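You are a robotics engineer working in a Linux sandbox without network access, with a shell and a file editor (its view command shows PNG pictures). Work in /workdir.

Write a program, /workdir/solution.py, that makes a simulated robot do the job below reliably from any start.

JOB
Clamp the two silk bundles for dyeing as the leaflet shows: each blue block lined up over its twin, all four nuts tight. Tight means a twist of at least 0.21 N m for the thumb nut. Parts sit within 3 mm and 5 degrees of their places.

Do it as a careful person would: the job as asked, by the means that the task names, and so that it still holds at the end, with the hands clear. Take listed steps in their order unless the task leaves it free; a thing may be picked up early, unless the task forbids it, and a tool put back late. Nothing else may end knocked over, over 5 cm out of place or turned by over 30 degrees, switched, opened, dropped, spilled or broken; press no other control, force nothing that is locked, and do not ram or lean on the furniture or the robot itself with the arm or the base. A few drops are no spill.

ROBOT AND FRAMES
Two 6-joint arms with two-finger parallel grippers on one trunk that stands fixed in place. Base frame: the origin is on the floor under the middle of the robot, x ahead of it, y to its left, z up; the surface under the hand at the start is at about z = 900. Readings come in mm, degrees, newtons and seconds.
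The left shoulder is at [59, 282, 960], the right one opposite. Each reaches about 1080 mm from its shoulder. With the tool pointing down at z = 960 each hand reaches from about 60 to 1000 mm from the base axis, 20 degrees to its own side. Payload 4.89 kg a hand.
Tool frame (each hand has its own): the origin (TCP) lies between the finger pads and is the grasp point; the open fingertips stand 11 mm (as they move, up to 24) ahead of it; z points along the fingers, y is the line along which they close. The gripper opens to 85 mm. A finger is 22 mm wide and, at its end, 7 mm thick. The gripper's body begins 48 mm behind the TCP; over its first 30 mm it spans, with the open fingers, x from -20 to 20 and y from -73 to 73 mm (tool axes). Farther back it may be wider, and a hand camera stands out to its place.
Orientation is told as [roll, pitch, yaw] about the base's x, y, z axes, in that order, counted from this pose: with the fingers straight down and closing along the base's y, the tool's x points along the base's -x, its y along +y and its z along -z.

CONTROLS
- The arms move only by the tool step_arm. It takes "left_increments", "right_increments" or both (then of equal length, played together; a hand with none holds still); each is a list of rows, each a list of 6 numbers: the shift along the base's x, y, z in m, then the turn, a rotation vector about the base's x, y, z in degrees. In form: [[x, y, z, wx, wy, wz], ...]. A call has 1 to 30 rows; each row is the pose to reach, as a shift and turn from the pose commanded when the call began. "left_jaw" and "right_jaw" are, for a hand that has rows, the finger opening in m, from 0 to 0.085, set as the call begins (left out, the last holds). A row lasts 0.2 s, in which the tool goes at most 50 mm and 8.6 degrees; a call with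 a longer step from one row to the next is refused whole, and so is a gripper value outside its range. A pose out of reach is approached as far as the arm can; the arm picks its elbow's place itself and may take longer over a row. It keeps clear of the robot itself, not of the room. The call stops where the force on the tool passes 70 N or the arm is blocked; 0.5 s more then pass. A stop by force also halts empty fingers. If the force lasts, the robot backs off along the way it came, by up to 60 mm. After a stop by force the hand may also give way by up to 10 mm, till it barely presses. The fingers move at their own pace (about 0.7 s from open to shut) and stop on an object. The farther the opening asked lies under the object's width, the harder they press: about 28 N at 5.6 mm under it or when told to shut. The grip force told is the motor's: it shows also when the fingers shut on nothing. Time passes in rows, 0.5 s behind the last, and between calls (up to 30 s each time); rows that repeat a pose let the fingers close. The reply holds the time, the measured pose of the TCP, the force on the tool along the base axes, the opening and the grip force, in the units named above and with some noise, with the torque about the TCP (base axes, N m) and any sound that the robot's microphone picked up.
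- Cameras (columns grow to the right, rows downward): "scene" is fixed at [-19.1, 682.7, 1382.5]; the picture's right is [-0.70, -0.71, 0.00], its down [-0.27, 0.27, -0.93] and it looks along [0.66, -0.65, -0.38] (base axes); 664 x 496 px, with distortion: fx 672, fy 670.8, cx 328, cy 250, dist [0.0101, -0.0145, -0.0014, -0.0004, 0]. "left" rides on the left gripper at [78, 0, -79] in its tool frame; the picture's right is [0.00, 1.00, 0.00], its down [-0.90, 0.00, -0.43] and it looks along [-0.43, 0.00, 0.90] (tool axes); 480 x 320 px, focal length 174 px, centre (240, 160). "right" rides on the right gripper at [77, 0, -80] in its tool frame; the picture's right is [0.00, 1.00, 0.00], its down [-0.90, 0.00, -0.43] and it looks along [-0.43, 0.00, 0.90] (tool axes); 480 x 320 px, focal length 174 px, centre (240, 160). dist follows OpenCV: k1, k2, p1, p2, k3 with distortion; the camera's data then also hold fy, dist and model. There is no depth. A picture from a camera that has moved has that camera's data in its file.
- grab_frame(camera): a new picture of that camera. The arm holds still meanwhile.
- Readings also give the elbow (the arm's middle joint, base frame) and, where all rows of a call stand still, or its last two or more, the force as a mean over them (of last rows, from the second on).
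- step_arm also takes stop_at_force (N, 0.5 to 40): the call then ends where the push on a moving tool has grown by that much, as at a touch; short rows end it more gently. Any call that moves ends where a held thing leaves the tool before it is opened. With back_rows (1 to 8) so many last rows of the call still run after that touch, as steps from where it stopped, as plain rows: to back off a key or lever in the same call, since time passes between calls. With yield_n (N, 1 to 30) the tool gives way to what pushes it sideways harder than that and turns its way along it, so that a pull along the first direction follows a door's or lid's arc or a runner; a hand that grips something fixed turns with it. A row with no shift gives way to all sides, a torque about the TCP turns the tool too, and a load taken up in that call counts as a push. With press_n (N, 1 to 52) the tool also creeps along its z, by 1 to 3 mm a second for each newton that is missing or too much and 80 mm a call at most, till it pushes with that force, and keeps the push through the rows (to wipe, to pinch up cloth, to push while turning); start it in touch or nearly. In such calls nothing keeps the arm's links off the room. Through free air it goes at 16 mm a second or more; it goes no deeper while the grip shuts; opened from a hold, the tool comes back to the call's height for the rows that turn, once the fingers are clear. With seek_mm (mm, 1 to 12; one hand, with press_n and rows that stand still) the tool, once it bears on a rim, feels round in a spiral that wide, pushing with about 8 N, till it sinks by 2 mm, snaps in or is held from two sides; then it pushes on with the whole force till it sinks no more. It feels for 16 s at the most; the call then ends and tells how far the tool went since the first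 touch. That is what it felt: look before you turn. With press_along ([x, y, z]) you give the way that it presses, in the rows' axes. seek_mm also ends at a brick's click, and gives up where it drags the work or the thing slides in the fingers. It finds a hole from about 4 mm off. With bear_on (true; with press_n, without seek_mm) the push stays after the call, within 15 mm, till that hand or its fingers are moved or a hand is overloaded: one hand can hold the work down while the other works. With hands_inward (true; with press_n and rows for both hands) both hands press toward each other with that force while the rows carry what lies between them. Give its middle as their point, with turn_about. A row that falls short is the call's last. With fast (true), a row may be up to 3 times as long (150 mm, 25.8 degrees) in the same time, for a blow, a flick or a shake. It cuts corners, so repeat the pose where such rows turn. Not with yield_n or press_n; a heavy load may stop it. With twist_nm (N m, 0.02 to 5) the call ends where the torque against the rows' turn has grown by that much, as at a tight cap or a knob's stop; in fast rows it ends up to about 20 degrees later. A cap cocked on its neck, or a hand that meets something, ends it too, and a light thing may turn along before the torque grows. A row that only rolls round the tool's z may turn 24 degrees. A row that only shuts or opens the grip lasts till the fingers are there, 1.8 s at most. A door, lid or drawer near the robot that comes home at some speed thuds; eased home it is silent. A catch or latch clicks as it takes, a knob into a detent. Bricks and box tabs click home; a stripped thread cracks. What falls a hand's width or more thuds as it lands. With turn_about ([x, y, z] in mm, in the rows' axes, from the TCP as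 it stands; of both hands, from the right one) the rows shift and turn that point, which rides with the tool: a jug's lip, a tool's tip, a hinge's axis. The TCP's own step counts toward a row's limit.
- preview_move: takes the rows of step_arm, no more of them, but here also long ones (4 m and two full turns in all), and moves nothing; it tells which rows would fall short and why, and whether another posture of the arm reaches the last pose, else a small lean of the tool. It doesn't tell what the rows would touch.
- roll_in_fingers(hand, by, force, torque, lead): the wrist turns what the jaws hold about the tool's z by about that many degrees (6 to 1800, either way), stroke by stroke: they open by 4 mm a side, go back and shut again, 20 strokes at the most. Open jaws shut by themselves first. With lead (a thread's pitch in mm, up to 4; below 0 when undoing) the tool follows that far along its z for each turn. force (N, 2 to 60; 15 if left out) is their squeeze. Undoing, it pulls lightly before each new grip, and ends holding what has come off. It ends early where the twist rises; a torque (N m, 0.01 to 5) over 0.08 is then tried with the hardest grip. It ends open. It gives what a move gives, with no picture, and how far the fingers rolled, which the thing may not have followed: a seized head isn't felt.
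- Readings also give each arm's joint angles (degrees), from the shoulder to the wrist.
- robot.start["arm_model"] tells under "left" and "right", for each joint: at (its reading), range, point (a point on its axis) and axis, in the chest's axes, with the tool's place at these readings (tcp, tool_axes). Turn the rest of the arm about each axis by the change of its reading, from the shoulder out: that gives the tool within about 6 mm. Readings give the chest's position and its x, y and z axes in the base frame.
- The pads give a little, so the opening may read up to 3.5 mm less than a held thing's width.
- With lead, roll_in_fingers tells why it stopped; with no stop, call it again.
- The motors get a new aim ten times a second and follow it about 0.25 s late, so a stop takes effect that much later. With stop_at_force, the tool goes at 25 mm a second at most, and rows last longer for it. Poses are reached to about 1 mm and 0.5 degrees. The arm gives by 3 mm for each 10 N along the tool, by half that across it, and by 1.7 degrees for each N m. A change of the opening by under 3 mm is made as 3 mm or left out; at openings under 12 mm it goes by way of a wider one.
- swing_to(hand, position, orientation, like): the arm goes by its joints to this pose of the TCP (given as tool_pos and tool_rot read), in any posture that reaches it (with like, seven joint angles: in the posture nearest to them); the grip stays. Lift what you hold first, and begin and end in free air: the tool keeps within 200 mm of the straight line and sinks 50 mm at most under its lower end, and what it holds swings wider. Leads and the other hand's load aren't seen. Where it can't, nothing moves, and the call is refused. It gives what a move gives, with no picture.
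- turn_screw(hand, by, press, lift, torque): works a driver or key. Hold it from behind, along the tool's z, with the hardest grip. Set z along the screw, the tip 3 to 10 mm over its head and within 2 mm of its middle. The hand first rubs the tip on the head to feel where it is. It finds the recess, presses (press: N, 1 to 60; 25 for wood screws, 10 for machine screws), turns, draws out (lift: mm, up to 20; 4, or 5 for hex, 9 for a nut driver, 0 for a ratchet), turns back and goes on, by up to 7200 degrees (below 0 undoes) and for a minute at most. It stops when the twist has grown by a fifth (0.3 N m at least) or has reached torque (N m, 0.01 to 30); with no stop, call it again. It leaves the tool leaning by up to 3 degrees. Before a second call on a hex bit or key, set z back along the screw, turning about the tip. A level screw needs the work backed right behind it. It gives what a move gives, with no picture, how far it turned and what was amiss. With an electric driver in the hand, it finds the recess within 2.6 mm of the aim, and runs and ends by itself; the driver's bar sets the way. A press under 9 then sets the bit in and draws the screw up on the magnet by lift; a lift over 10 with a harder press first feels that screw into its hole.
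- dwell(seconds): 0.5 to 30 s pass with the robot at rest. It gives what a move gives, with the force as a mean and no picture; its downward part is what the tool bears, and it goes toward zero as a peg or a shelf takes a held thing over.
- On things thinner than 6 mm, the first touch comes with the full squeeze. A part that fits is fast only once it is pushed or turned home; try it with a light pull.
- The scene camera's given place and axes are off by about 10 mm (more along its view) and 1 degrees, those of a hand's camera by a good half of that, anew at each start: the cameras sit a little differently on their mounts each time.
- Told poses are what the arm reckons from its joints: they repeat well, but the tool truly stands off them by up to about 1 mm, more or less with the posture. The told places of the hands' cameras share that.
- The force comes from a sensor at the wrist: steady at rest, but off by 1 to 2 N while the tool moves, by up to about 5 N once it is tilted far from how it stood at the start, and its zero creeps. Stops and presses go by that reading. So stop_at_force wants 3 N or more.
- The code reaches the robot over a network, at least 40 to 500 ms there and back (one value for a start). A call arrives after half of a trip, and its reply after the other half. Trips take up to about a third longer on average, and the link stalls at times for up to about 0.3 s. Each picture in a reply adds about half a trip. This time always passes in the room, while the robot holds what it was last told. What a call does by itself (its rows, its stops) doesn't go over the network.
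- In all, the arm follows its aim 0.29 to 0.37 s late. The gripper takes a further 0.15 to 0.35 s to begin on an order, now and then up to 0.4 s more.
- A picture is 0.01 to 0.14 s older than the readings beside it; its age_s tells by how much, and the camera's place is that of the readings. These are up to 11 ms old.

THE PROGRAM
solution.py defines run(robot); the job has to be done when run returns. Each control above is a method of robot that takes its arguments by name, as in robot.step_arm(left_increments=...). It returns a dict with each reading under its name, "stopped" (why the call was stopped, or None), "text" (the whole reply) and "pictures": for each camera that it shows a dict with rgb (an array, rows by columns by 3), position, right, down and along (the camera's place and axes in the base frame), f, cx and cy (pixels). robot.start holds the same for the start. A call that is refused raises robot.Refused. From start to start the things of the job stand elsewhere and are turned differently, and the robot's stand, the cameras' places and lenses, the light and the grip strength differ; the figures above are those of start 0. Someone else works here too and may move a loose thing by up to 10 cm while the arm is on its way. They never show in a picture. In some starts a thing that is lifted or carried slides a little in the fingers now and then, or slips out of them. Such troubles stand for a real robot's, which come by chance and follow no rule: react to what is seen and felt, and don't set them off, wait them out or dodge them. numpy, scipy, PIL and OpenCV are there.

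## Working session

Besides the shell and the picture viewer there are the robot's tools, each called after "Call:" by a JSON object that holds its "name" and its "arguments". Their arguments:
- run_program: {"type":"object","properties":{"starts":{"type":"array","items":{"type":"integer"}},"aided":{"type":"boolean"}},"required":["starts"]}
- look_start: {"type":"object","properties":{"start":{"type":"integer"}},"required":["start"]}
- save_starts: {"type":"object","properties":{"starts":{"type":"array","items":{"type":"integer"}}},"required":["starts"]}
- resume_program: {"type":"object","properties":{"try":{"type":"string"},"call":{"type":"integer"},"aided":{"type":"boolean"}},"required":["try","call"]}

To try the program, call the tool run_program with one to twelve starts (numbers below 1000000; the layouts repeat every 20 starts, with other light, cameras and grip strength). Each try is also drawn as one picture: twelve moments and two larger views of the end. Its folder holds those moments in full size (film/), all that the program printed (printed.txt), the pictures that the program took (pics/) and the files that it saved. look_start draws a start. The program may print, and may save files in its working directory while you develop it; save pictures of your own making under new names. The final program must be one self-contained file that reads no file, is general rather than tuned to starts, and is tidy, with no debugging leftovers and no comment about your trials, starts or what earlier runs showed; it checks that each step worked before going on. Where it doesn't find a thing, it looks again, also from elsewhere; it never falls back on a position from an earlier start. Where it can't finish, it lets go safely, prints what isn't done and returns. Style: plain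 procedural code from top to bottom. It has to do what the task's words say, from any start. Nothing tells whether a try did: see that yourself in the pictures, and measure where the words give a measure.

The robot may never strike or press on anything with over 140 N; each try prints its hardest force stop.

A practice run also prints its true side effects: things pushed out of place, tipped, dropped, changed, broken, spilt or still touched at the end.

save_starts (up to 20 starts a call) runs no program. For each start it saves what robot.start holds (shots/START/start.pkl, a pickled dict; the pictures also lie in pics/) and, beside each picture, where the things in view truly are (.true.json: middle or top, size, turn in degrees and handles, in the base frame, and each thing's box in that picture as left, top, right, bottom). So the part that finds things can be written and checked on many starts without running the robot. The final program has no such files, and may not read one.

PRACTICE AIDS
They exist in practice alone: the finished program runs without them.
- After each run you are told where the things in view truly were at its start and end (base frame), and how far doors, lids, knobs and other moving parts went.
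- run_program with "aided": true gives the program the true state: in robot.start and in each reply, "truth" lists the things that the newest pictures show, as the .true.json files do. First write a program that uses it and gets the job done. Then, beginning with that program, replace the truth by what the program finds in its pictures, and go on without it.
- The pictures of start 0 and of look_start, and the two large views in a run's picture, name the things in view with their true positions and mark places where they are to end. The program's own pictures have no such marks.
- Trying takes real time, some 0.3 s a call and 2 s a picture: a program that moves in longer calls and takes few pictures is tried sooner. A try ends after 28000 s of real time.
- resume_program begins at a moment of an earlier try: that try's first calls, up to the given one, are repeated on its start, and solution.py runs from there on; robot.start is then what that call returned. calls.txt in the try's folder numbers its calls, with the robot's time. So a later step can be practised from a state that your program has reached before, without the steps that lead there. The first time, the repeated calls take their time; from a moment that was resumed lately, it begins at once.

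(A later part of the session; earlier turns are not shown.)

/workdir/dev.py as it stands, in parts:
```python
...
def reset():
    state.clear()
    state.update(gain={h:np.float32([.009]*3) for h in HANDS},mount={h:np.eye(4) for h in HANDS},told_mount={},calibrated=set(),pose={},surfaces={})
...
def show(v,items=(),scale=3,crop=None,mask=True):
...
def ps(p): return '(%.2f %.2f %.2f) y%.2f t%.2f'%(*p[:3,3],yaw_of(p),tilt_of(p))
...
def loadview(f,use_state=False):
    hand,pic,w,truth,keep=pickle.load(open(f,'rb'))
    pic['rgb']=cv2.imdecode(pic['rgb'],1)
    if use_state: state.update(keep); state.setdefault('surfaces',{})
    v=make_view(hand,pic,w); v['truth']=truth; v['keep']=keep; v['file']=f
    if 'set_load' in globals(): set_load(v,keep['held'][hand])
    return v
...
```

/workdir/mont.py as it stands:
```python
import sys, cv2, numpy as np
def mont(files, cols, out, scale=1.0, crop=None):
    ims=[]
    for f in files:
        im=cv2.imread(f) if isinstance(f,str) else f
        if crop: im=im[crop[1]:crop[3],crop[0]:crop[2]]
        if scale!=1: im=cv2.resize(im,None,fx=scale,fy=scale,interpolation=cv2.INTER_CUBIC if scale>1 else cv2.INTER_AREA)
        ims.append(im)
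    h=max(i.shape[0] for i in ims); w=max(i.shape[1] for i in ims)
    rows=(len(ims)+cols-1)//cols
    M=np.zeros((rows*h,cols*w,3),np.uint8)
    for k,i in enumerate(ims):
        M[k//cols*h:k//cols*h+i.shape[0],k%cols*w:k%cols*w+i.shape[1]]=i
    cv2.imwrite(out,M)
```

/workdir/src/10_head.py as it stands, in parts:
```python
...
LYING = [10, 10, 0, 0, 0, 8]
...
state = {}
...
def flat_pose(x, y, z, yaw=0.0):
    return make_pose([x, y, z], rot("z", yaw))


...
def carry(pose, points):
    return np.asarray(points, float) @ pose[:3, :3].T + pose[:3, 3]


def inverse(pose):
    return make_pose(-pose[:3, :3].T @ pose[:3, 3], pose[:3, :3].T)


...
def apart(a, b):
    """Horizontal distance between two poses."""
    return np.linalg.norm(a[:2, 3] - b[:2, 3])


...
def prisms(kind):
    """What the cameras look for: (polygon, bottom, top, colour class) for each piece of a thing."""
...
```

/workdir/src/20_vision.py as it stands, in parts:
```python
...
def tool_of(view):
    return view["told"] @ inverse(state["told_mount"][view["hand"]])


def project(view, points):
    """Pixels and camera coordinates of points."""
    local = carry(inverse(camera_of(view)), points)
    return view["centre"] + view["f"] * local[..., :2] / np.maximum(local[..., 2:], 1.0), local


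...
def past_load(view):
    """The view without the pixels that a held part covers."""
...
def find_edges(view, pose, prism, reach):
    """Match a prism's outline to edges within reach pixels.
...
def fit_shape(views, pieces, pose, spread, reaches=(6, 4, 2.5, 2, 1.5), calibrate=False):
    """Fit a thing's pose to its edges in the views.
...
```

View /workdir/v/a.png

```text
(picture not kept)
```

```bash
cd /workdir; grep -n "refit_part.*False" runs/015_start107/log.txt | head -3; n=$(grep -B1 "refit_part.*False" runs/015_start107/log.txt | grep -o "look [0-9]*" | head -1 | cut -d' ' -f2); cat > t9.py <<EOF
from dev import *
from mont import mont
reset(); ims=[]
for n in ($n-1,$n):
    v=loadview('runs/015_start107/v%03d.pkl'%n,True)
    p=min([p for p in state['parts'] if p['kind']=='bar'],key=lambda p:apart(p['pose'],tool_of(v)))
    for pieces in (prisms('bar')[:1],prisms('bar'),prisms('bar')[1:]):
        Q,s,g=fit_shape([v],pieces,p['pose'],LYING,(8,6,4,2.5,2,1.5)); print(n,ps(Q),s,g)
    ims.append(show(v,[('bar',p['pose'])],2))
    print(v['image'][100:230:10,240])
mont(ims,2,'v/a.png')
EOF
python t9.py; tail -22 runs/015_start108/log.txt | cut -c1-230; for r in 107 108 118; do grep check_load runs/015_start$r/log.txt | cut -c1-110; done
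```

```text
138:[ 267  304] refit_part right bar@(705.6 -109.2 900.0) y84.3 t0.0 -> False TRUE [706, -109, 906] y-96 t0
151:[ 298  334] refit_part right bar@(705.7 -109.7 900.0) y84.2 t0.0 -> False TRUE [706, -109, 906] y-96 t0
164:[ 329  364] refit_part right bar@(705.6 -109.8 900.0) y84.3 t0.0 -> False TRUE [706, -109, 906] y-96 t0
54 (705.65 -109.18 900.00) y84.30 t0.00 0.9887640449438202 1.0
54 (705.65 -109.15 900.00) y84.30 t0.00 0.9801980198019802 1.0
54 (705.66 -108.78 900.00) y84.12 t0.00 0.9166666666666666 1.0
[[1.84 1.62 1.26]
 [1.79 1.57 1.21]
 [1.74 1.51 1.15]
 [1.69 1.47 1.09]
 [1.63 1.4  1.06]
 [1.6  1.39 1.03]
 [1.56 1.34 0.99]
 [1.53 1.31 0.96]
 [1.5  1.29 0.94]
 [1.37 1.16 0.86]
 [1.08 0.87 0.66]
 [1.05 0.85 0.64]
 [1.09 0.87 0.67]]
55 (705.63 -109.38 900.00) y84.21 t0.00 0.46629213483146065 1.0
55 (705.64 -109.40 900.00) y84.20 t0.00 0.5297029702970297 1.0
55 (705.86 -108.98 900.00) y83.87 t0.00 0.7916666666666666 1.0
[[1.85 1.64 1.27]
 [1.82 1.61 1.25]
 [1.75 1.55 1.19]
 [1.7  1.5  1.14]
 [1.62 1.42 1.07]
 [1.55 1.35 1.  ]
 [1.43 1.24 0.91]
 [1.34 1.16 0.85]
 [1.38 1.19 0.88]
 [1.4  1.21 0.88]
 [1.38 1.19 0.87]
 [1.35 1.18 0.84]
 [1.38 1.18 0.87]]
[ 231  254] map_parts [v40 v41 v42 v43] -> [] ye(875 285 900) ro(745 -282 900) sq(864 3 900) ba(719 200 900) ba(898 -143 900) nu(871 -264 900) nu(845 -139 900) nu(832 -351 900) nu(672 -55 900)
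[ 231  254] plan_move [yellow@(875.1 285.2 900.0) y51.6 t0.0] (85.0 0.0 21.0) y-0.0 t0.0 -> plan(yellow ('left', False, 24, 0) cost 31 tgt (755.4 -165.2 921.0) y-89.9 t0.0 ) 
[ 245  266] look 46 left (871.6 280.9 1025.0) y-128.0 t24.0 w 70.0
[ 245  266] refit_part left yellow@(875.6 285.2 900.0) y51.6 t0.0 -> True TRUE [875, 285, 907] y52 t0
[ 247  268] look 47 left (872.2 281.0 956.0) y-128.6 t24.1 w 70.0
[ 247  268] refit_part left yellow@(875.1 285.2 900.0) y51.6 t0.0 -> True TRUE [875, 285, 907] y52 t0
[ 252  271]    play left 10 {'stop_at_force': 5} (872.3 281.1 926.1) y-128.6 t24.1 F [0.2, 1.9, -0.4] T [-0.2, -0.01, -0.08] w 70.0 []
[ 255  276] look 48 left (872.3 281.1 926.2) y-128.6 t24.1 w 56.0
[ 255  276] fit_in_hand v48 yellow (-7.1 -0.0 25.7) y180.0 t24.0 -> [(-7.6 -0.6 26.8) y-180.0 t26.1 0.91] 
[ 255  276] pick plan(yellow ('left', False, 24, 0) cost 31 tgt (755.4 -165.2 921.0) y-89.9 t0.0 ) -> True 
[ 259  281] place RAISED RuntimeError('the left hand has no free way')
[ 259  281] install RAISED RuntimeError('the left hand has no free way')
[ 265  289] look 49 left (871.6 278.3 1024.7) y-90.1 t24.1 w 56.0
[ 265  289] fit_in_hand v49 yellow (-7.6 -0.6 26.8) y-180.0 t26.1 -> [(-8.2 -0.6 27.1) y179.9 t24.5 0.98] 
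[ 265  289] check_load left v49 -> True in_hand [-7.14 -0.   25.75] seen-first [-0.62 -0.01  0.32] (872.3 283.0 998.6) y89.9 t0.2 | TRUE [872, 284, 1006] y90 t0
[ 267  292] look 50 left (871.9 277.7 946.3) y-90.1 t24.1 w 56.0
[ 267  292] fit_in_hand v50 yellow (-8.2 -0.6 27.1) y179.9 t24.5 -> [(-7.9 -0.4 27.0) y179.4 t25.0 0.93] 
[ 267  292] check_load left v50 -> True in_hand [-7.14  0.   25.75] seen-first [-0.32  0.21  0.16] (872.5 282.6 920.3) y89.9 t0.2 | TRUE [872, 283, 927] y90 t0
[ 272  296]    play left 10 {'stop_at_force': 4.0} (871.7 277.8 926.4) y-90.1 t24.2 F [1.0, 2.2, -0.2] T [-0.22, 0.12, 0.03] w 56.0 ["stopped in row 10 (left hand): the force on the tool changed by as much as was asked; the comman
[ 272  296] load_level left -> 899.99 
[ 277  301] place {} -> True 
[ 287  308] END
[ 153  177] check_load right v33 -> True in_hand [ 0.02  0.   23.26] seen-first [-0.17  0.02  0.09] (602.8 14.
[ 155  180] check_load right v34 -> True in_hand [ 0.53 -0.   24.56] seen-first [ 0.51 -0.43  1.3 ] (602.9 14.
[ 185  211] check_load right v39 -> True in_hand [ 0.35  0.   23.24] seen-first [-0.08  0.15 -0.07] (603.6 -15
[ 187  213] check_load right v40 -> True in_hand [ 0.35 -0.   23.24] seen-first [-0.41 -0.05  0.4 ] (603.5 -15
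[ 215  248] check_load right v45 -> True in_hand [ 0.3   0.   25.51] seen-first [-0.04  0.08 -0.02] (602.9 14.
[ 217  250] check_load right v46 -> True in_hand [ 0.3   0.   25.51] seen-first [-0.15  0.03  0.18] (602.9 13.
[ 247  283] check_load left v51 -> True in_hand [-0.32  0.   25.63] seen-first [-0.18  0.    0.11] (603.0 -156
[ 248  285] check_load left v52 -> True in_hand [-0.32  0.   25.63] seen-first [-0.06  0.   -0.16] (603.2 -156
[ 116  132] check_load right v23 -> True in_hand [ 0.29 -0.   23.21] seen-first [-0.13 -0.49  0.08] (756.6 4.9
[ 118  135] check_load right v24 -> True in_hand [-4.14 -0.   25.56] seen-first [-4.43 -0.18  2.34] (756.5 0.2
[ 154  171] check_load left v29 -> True in_hand [-0.75 -0.   23.71] seen-first [ 0.04 -0.   -0.14] (757.3 4.1 
[ 156  174] check_load left v30 -> True in_hand [-0.75 -0.   23.71] seen-first [-0.11 -0.35  0.15] (756.3 5.5 
[ 183  203] check_load left v35 -> True in_hand [-0.61  0.   22.53] seen-first [-0.01  0.09 -0.08] (756.4 5.1 
[ 185  206] check_load left v36 -> True in_hand [-0.61 -0.   22.53] seen-first [-0.07 -0.34  0.22] (756.5 5.1 
[ 265  289] check_load left v49 -> True in_hand [-7.14 -0.   25.75] seen-first [-0.62 -0.01  0.32] (872.3 283.
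[ 267  292] check_load left v50 -> True in_hand [-7.14  0.   25.75] seen-first [-0.32  0.21  0.16] (872.5 282.
[ 112  130] check_load left v23 -> True in_hand [-6.71 -0.   26.55] seen-first [-1.04 -0.25  0.15] (654.5 155.
[ 114  132] check_load left v24 -> True in_hand [-6.61 -0.   26.63] seen-first [-0.94 -0.33  0.23] (654.5 154.
[ 142  162] check_load left v29 -> True in_hand [ 0.39  0.   22.99] seen-first [-0.05  0.26  0.02] (656.0 -15.
[ 143  164] check_load left v30 -> True in_hand [ 0.39 -0.   22.99] seen-first [-0.35 -0.01  0.33] (656.2 -15.
[ 174  198] check_load left v35 -> True in_hand [ 5.89  0.   28.14] seen-first [-0.06  0.04  0.12] (654.1 154.
[ 175  200] check_load left v36 -> True in_hand [ 5.89  0.   28.14] seen-first [-0.11  0.11  0.19] (654.2 154.
[ 203  231] check_load left v41 -> True in_hand [ 0.46  0.   26.14] seen-first [-0.14  0.    0.14] (655.2 -15.
[ 204  233] check_load left v42 -> True in_hand [ 0.46  0.   26.14] seen-first [-0.06  0.    0.08] (655.3 -15.
[ 230  262] check_load left v47 -> True in_hand [-0.9   0.   26.67] seen-first [-0.15  0.05  0.17] (654.6 155.
[ 231  264] check_load left v48 -> True in_hand [-0.9  -0.   26.67] seen-first [-0.17 -0.01  0.22] (654.2 154.
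[ 260  298] check_load left v53 -> True in_hand [ 0.88  0.   26.71] seen-first [ 1.44  0.14 -0.34] (655.8 -16.
[ 262  300] check_load left v54 -> True in_hand [ 1.   0.  26.4] seen-first [ 1.56 -0.04 -0.66] (655.6 -15.5 9
[ 289  331] check_load left v59 -> True in_hand [ 0.34  0.   26.22] seen-first [-0.5   0.05  0.59] (654.8 204.
[ 290  333] check_load left v60 -> True in_hand [-0.33  0.   26.94] seen-first [-0.67  0.06  0.72] (655.5 204.
[ 323  382] check_load left v65 -> True in_hand [ 0.27  0.   26.62] seen-first [-0.14  0.13  0.08] (655.1 105.
[ 325  384] check_load left v66 -> True in_hand [ 0.27  0.   26.62] seen-first [-0.27  0.18  0.22] (654.6 104.
[ 349  413] check_load left v71 -> True in_hand [ 0.54  0.   26.67] seen-first [ 0.1   0.03 -0.08] (654.3 34.6
[ 350  415] check_load left v72 -> True in_hand [ 0.54  0.   26.67] seen-first [ 0.04  0.02 -0.02] (654.6 35.0
[ 384  454] check_load right v77 -> True in_hand [-0.29  0.   28.25] seen-first [-0.97 -0.12  0.87] (651.6 -61
[ 386  457] check_load right v78 -> True in_hand [-0.19  0.   28.18] seen-first [-0.87 -0.16  0.8 ] (651.8 -62
```

View /workdir/v/a.png

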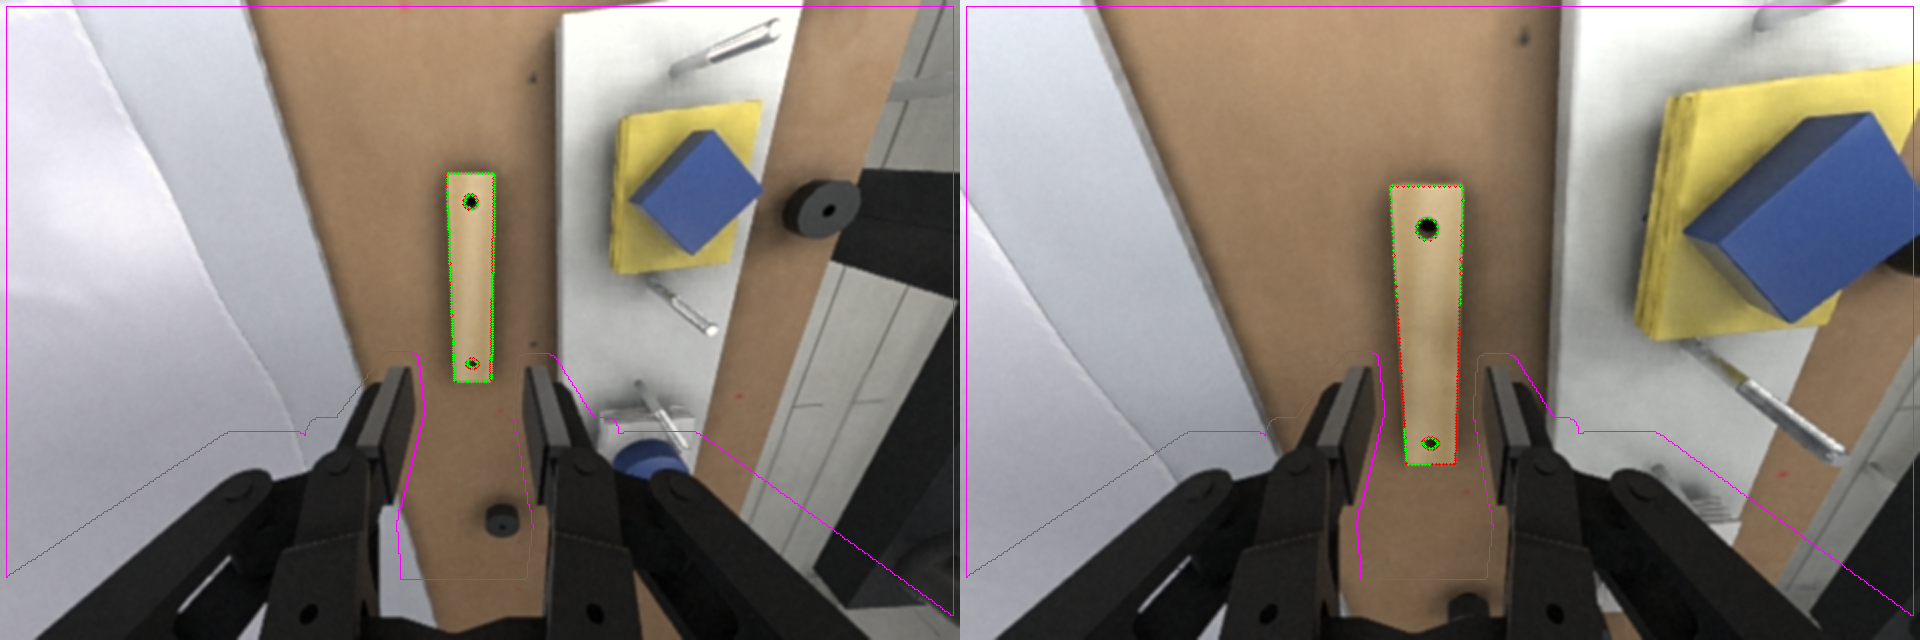

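```bash
cd /workdir && sed -n '/plan_move \[white/,/install white/p' runs/015_start108/log.txt | cut -c1-210; cat > t9.py <<EOF
from dev import *
from mont import mont
reset(); ims=[]
for n in (22,23,24,25,30,31):
    v=loadview('runs/015_start108/v%03d.pkl'%n,True)
    h=state['held'][v['hand']]
    items=[('white',tool_of(v)@h['seen'])] if h else [('white',state['base']@flat_pose(-85,0,21))]
    ims.append(show(v,items,3,(130,60,350,250)))
mont(ims,3,'v/a.png')
EOF
python t9.py
```

```text
[  90  104] plan_move [white@(681.9 -361.1 900.0) y-1.4 t0.0] (-85.0 0.0 21.0) y-0.0 t0.0 -> plan(white ('right', False, 0, 0) cost -0 tgt (755.9 4.2 921.0) y-90.0 t0.0 ) 
[  98  111] look 20 right (681.8 -361.0 1025.0) y-1.4 t0.2 w 70.4
[  98  111] refit_part right white@(679.3 -361.0 900.0) y-1.7 t0.0 -> True TRUE [681, -361, 907] y-1 t0
[ 101  114] look 21 right (679.3 -361.0 952.5) y-1.9 t0.1 w 70.0
[ 101  114] refit_part right white@(677.5 -361.2 900.0) y-1.7 t0.0 -> True TRUE [681, -361, 907] y-1 t0
[ 106  117]    play right 10 {'stop_at_force': 5} (677.8 -360.9 922.5) y-1.9 t0.1 F [0.4, -0.1, 0.3] T [0.01, 0.07, 0.01] w 70.0 []
[ 109  122] look 22 right (677.8 -360.9 922.8) y-1.9 t0.1 w 56.0
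[ 109  122] fit_in_hand v22 white (0.3 -0.0 23.2) y-0.0 t0.0 -> [(-1.2 -0.0 22.5) y-0.3 t5.3 0.76] 
[ 109  122] pick plan(white ('right', False, 0, 0) cost -0 tgt (755.9 4.2 921.0) y-90.0 t0.0 ) -> True 
[ 116  132] look 23 right (755.8 4.8 1024.3) y-90.1 t0.2 w 56.0
[ 116  132] fit_in_hand v23 white (-1.2 -0.0 22.5) y-0.3 t5.3 -> [(-1.3 -0.5 22.6) y0.8 t5.4 0.51] 
[ 116  132] check_load right v23 -> True in_hand [ 0.29 -0.   23.21] seen-first [-0.13 -0.49  0.08] (756.6 4.9 1001.2) y-90.1 t0.3 | TRUE [755, 1, 1008] y-90 t0
[ 116  132] fit_base v23 -> True (756.1 -80.7 900.0) y-90.0 t0.0 TRUE [755, -80, 936] y-90 t0
[ 118  135] look 24 right (755.9 4.3 964.2) y-90.0 t0.2 w 56.0
[ 118  135] fit_in_hand v24 white (-1.3 -0.5 22.6) y0.8 t5.4 -> [(-5.6 -0.2 24.8) y0.1 t1.7 0.50] 
[ 118  135] check_load right v24 -> True in_hand [-4.14 -0.   25.56] seen-first [-4.43 -0.18  2.34] (756.5 0.2 939.1) y-90.1 t3.6 | TRUE [755, 1, 948] y-90 t0
[ 118  135] fit_base v24 -> True (755.9 -80.8 900.0) y-90.0 t0.0 TRUE [755, -80, 936] y-90 t0
[ 123  140]    play right 10 {'stop_at_force': 4.0} (755.9 10.1 944.9) y-90.1 t3.7 F [-0.5, 0.1, 0.9] T [-0.02, -0.04, 0.02] w 56.0 ["stopped in row 10 (right hand): the force on the tool changed by as much as 
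[ 123  140] load_level right -> 919.67 
[ 128  144] place plan(white ('right', False, 0, 0) cost -0 tgt (755.9 4.2 921.0) y-90.0 t0.0 ) -> True 
[ 128  145] look 25 right (755.9 10.1 1025.3) y-90.1 t3.7 w 70.0
[ 128  145] fit_base v25 -> True (755.7 -82.3 900.0) y-90.0 t0.0 TRUE [755, -80, 936] y-90 t0
[ 128  145] sits_right right white@(756.4 5.0 921.0) y-89.8 t0.0 (-85.0 0.0 21.0) y-0.0 t0.0 -> False (-2.3 0.7 0.0) y0.2 t0.0 TRUE [756, 6, 928] y-90 t0
[ 128  145] plan_move [white@(756.4 5.0 921.0) y-89.8 t0.0] (-85.0 0.0 21.0) y-0.0 t0.0 -> plan(white ('left', False, 0, 0) cost 4 tgt (755.7 2.7 921.0) y-90.0 t0.0 ) 
[ 138  154] look 26 left (755.6 4.2 1024.3) y-89.9 t0.2 w 70.4
[ 138  154] refit_part left white@(756.0 5.8 921.0) y-89.9 t0.0 -> True TRUE [756, 6, 928] y-90 t0
[ 140  156] look 27 left (756.5 6.2 974.1) y-89.8 t0.1 w 70.4
[ 140  156] refit_part left white@(756.1 5.3 921.0) y-89.9 t0.0 -> True TRUE [756, 6, 928] y-90 t0
[ 145  159]    play left 10 {'stop_at_force': 5} (756.9 5.5 944.5) y-89.8 t0.1 F [0.5, 0.4, 0.0] T [-0.03, 0.08, 0.01] w 70.4 []
[ 149  164] look 28 left (757.0 5.5 944.7) y-89.8 t0.1 w 56.0
[ 149  164] fit_in_hand v28 white (-0.8 -0.0 23.7) y-0.0 t0.0 -> [(-2.1 -0.0 25.5) y-0.1 t0.8 0.78] 
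[ 149  164] pick plan(white ('left', False, 0, 0) cost 4 tgt (755.7 2.7 921.0) y-90.0 t0.0 ) -> True 
[ 154  171] look 29 left (756.3 4.3 1025.7) y-89.8 t0.1 w 56.0
[ 154  171] fit_in_hand v29 white (-2.1 -0.0 25.5) y-0.1 t0.8 -> [(-2.1 -0.0 25.3) y-0.1 t0.7 1.00] 
[ 154  171] check_load left v29 -> True in_hand [-0.75 -0.   23.71] seen-first [ 0.04 -0.   -0.14] (757.3 4.1 1002.0) y-89.8 t0.3 | TRUE [757, 5, 1009] y-90 t0
[ 154  171] fit_base v29 -> True (755.4 -80.1 900.0) y-89.9 t0.0 TRUE [755, -80, 936] y-90 t0
[ 156  174] look 30 left (755.3 5.9 965.3) y-89.8 t0.1 w 56.0
[ 156  174] fit_in_hand v30 white (-2.1 -0.0 25.3) y-0.1 t0.7 -> [(-2.2 -0.4 25.6) y0.4 t0.9 0.76] 
[ 156  174] check_load left v30 -> True in_hand [-0.75 -0.   23.71] seen-first [-0.11 -0.35  0.15] (756.3 5.5 941.4) y-89.8 t0.3 | TRUE [756, 6, 949] y-90 t0
[ 156  174] fit_base v30 -> True (755.3 -80.3 900.0) y-89.9 t0.0 TRUE [755, -80, 936] y-90 t0
[ 161  179]    play left 10 {'stop_at_force': 4.0} (755.4 6.2 944.7) y-89.8 t0.1 F [-0.1, 0.8, 1.0] T [-0.1, 0.01, 0.02] w 56.0 ["stopped in row 10 (left hand): the force on the tool changed by as much as was a
[ 161  179] load_level left -> 920.99 
[ 166  183] place plan(white ('left', False, 0, 0) cost 4 tgt (755.7 2.7 921.0) y-90.0 t0.0 ) -> True 
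[ 166  184] look 31 left (755.2 5.9 1024.8) y-89.8 t0.1 w 70.0
[ 166  184] fit_base v31 -> True (755.6 -80.5 900.0) y-89.9 t0.0 TRUE [755, -80, 936] y-90 t0
[ 166  184] sits_right left white@(756.4 6.1 921.0) y-89.9 t0.0 (-85.0 0.0 21.0) y-0.0 t0.0 -> False (-1.6 0.9 0.0) y0.1 t0.0 TRUE [756, 6, 928] y-90 t0
[ 166  184] plan_move [white@(756.4 6.1 921.0) y-89.9 t0.0] (-85.0 0.0 21.0) y-0.0 t0.0 -> plan(white ('left', False, 0, 0) cost 4 tgt (755.5 4.5 921.0) y-89.9 t0.0 ) 
[ 168  186] look 32 left (756.8 5.8 1024.6) y-89.8 t0.1 w 70.0
[ 168  186] refit_part left white@(756.1 6.1 921.0) y-89.8 t0.0 -> True TRUE [756, 6, 928] y-90 t0
[ 170  188] look 33 left (756.7 5.9 974.0) y-89.8 t0.1 w 70.0
[ 170  188] refit_part left white@(756.5 6.0 921.0) y-89.8 t0.0 -> True TRUE [756, 6, 928] y-90 t0
[ 174  191]    play left 10 {'stop_at_force': 5} (756.6 6.0 943.7) y-89.8 t0.1 F [0.4, 0.6, 0.5] T [-0.06, 0.05, 0.0] w 70.0 []
[ 178  196] look 34 left (756.6 6.0 943.9) y-89.8 t0.1 w 56.0
[ 178  196] fit_in_hand v34 white (-0.6 -0.0 22.5) y-0.0 t0.0 -> [(-2.3 0.0 24.3) y-0.2 t0.5 0.64] 
[ 178  196] pick plan(white ('left', False, 0, 0) cost 4 tgt (755.5 4.5 921.0) y-89.9 t0.0 ) -> True 
[ 183  203] look 35 left (755.5 5.1 1025.0) y-89.8 t0.1 w 56.0
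[ 183  203] fit_in_hand v35 white (-2.3 0.0 24.3) y-0.2 t0.5 -> [(-2.3 0.1 24.2) y-0.2 t0.5 0.95] 
[ 183  203] check_load left v35 -> True in_hand [-0.61  0.   22.53] seen-first [-0.01  0.09 -0.08] (756.4 5.1 1002.2) y-89.8 t0.2 | TRUE [756, 5, 1009] y-90 t0
[ 183  203] fit_base v35 -> True (755.3 -80.2 900.0) y-89.9 t0.0 TRUE [755, -80, 936] y-90 t0
[ 185  206] look 36 left (755.6 5.5 963.2) y-89.8 t0.1 w 56.0
[ 185  206] fit_in_hand v36 white (-2.3 0.1 24.2) y-0.2 t0.5 -> [(-2.3 -0.3 24.5) y0.4 t0.4 0.66] 
[ 185  206] check_load left v36 -> True in_hand [-0.61 -0.   22.53] seen-first [-0.07 -0.34  0.22] (756.5 5.1 940.6) y-89.8 t0.2 | TRUE [756, 5, 948] y-90 t0
[ 185  206] fit_base v36 -> True (755.4 -80.3 900.0) y-89.9 t0.0 TRUE [755, -80, 936] y-90 t0
[ 190  211]    play left 10 {'stop_at_force': 4.0} (755.8 5.3 943.6) y-89.8 t0.1 F [0.3, 0.2, 0.5] T [-0.03, 0.07, 0.01] w 56.0 ["stopped in row 10 (left hand): the force on the tool changed by as much as was a
[ 190  211] load_level left -> 921.08 
[ 195  215] place plan(white ('left', False, 0, 0) cost 4 tgt (755.5 4.5 921.0) y-89.9 t0.0 ) -> True 
[ 195  216] look 37 left (755.3 5.4 1025.2) y-89.8 t0.1 w 70.0
[ 195  216] fit_base v37 -> True (755.3 -80.2 900.0) y-89.9 t0.0 TRUE [755, -80, 936] y-90 t0
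[ 195  216] sits_right left white@(756.3 5.2 921.0) y-89.6 t0.0 (-85.0 0.0 21.0) y-0.0 t0.0 -> True (-0.4 1.1 0.0) y0.3 t0.0 TRUE [756, 5, 928] y-90 t0
[ 195  216] install white (-85.0 0.0 21.0) y-0.0 t0.0 -> None 
```

View /workdir/v/a.png

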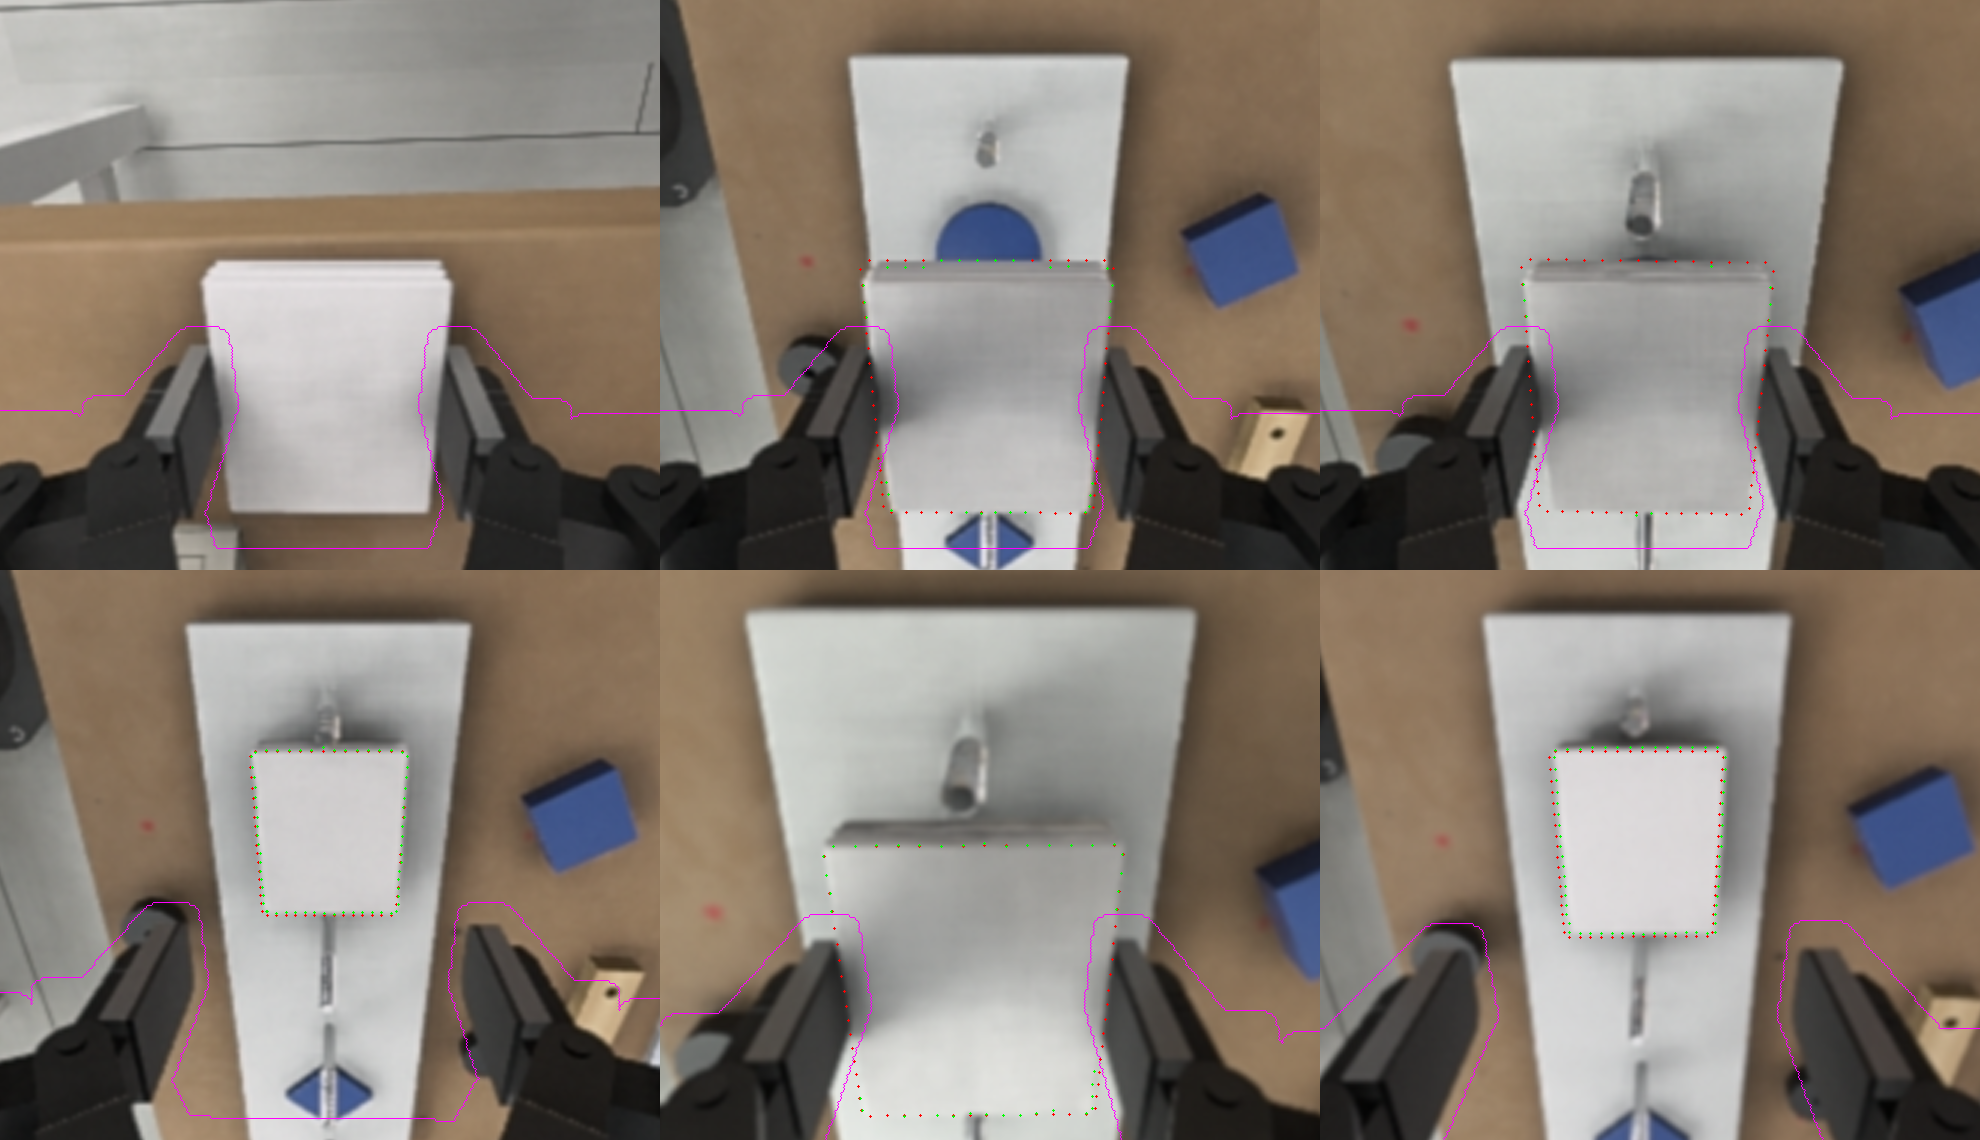

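```bash
cd /workdir && cat > t9.py <<EOF
from dev import *
from mont import mont
reset(); ims=[]
for n in (23,24,25,26):
    v=loadview('runs/015_start108/v%03d.pkl'%n,True)
    v=past_load(v)
    P=state['base']; print(n,ps(P))
    for rs in ((6,),(6,4),(6,4,2.5,2,1.5)):
        Q,s,g=fit_shape([v],prisms('base')[:1],P,[4,4,0,0,0,2],rs); print('  ',ps(Q),s,g)
    ims.append(show(v,[(prisms('base')[:1],Q)],3,(100,0,380,320)))
    w,p,nn,_,_=find_edges(v,Q,prisms('base')[0],2); e=np.sum((p-project(v,w)[0])*nn,axis=1); loc=carry(inverse(Q),w)
    for name,m in (('end-',loc[:,0]<-159.9),('end+',loc[:,0]>159.9),('s+',loc[:,1]>49.9),('s-',loc[:,1]<-49.9)): print('    ',name,m.sum(),np.median(e[m]) if m.any() else None, loc[m,2].mean() if m.any() else None)
mont(ims,4,'v/a.png',0.6)
EOF
python t9.py
```

```text
23 (755.91 -80.79 900.00) y-90.02 t0.00
   (756.12 -80.69 900.00) y-90.01 t0.00 1.0 0.30714285714285716
   (756.09 -80.67 900.00) y-90.03 t0.00 1.0 0.30714285714285716
   (756.10 -80.67 900.00) y-90.03 t0.00 1.0 0.30714285714285716
     end- 17 -0.12015183242494207 0.0
     end+ 0 None None
     s+ 13 -0.10688847278310804 15.0
     s- 13 -0.11332610966446915 15.0
24 (756.10 -80.67 900.00) y-90.03 t0.00
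   (756.02 -80.90 900.00) y-89.95 t0.00 1.0 0.30714285714285716
   (756.13 -80.82 900.00) y-89.91 t0.00 1.0 0.30714285714285716
   (755.89 -80.76 900.00) y-90.03 t0.00 1.0 0.30714285714285716
     end- 17 -0.20641225542007186 0.0
     end+ 0 None None
     s+ 13 -0.3686892532429251 15.0
     s- 13 -0.3180827640884341 15.0
25 (755.89 -80.76 900.00) y-90.03 t0.00
   (755.64 -82.36 900.00) y-90.05 t0.00 1.0 0.7642857142857142
   (755.67 -82.32 900.00) y-90.04 t0.00 1.0 0.7642857142857142
   (755.67 -82.33 900.00) y-90.04 t0.00 1.0 0.7642857142857142
     end- 17 -0.08747797439635491 0.0
     end+ 0 None None
     s+ 45 -0.09689218515893247 15.0
     s- 45 -0.05431118968864409 15.0
26 (755.67 -82.33 900.00) y-90.04 t0.00
   (755.48 -80.23 900.00) y-89.90 t0.00 0.9928571428571429 1.0
   (755.47 -80.24 900.00) y-89.89 t0.00 0.9928571428571429 1.0
   (755.45 -80.21 900.00) y-89.90 t0.00 0.9928571428571429 1.0
     end- 17 -0.2750678206174238 14.999999999999886
     end+ 16 -0.2969673340068753 14.999999999999886
     s+ 53 -0.05595187454926105 14.999999999999886
     s- 53 -0.1030122185898174 14.999999999999886
```

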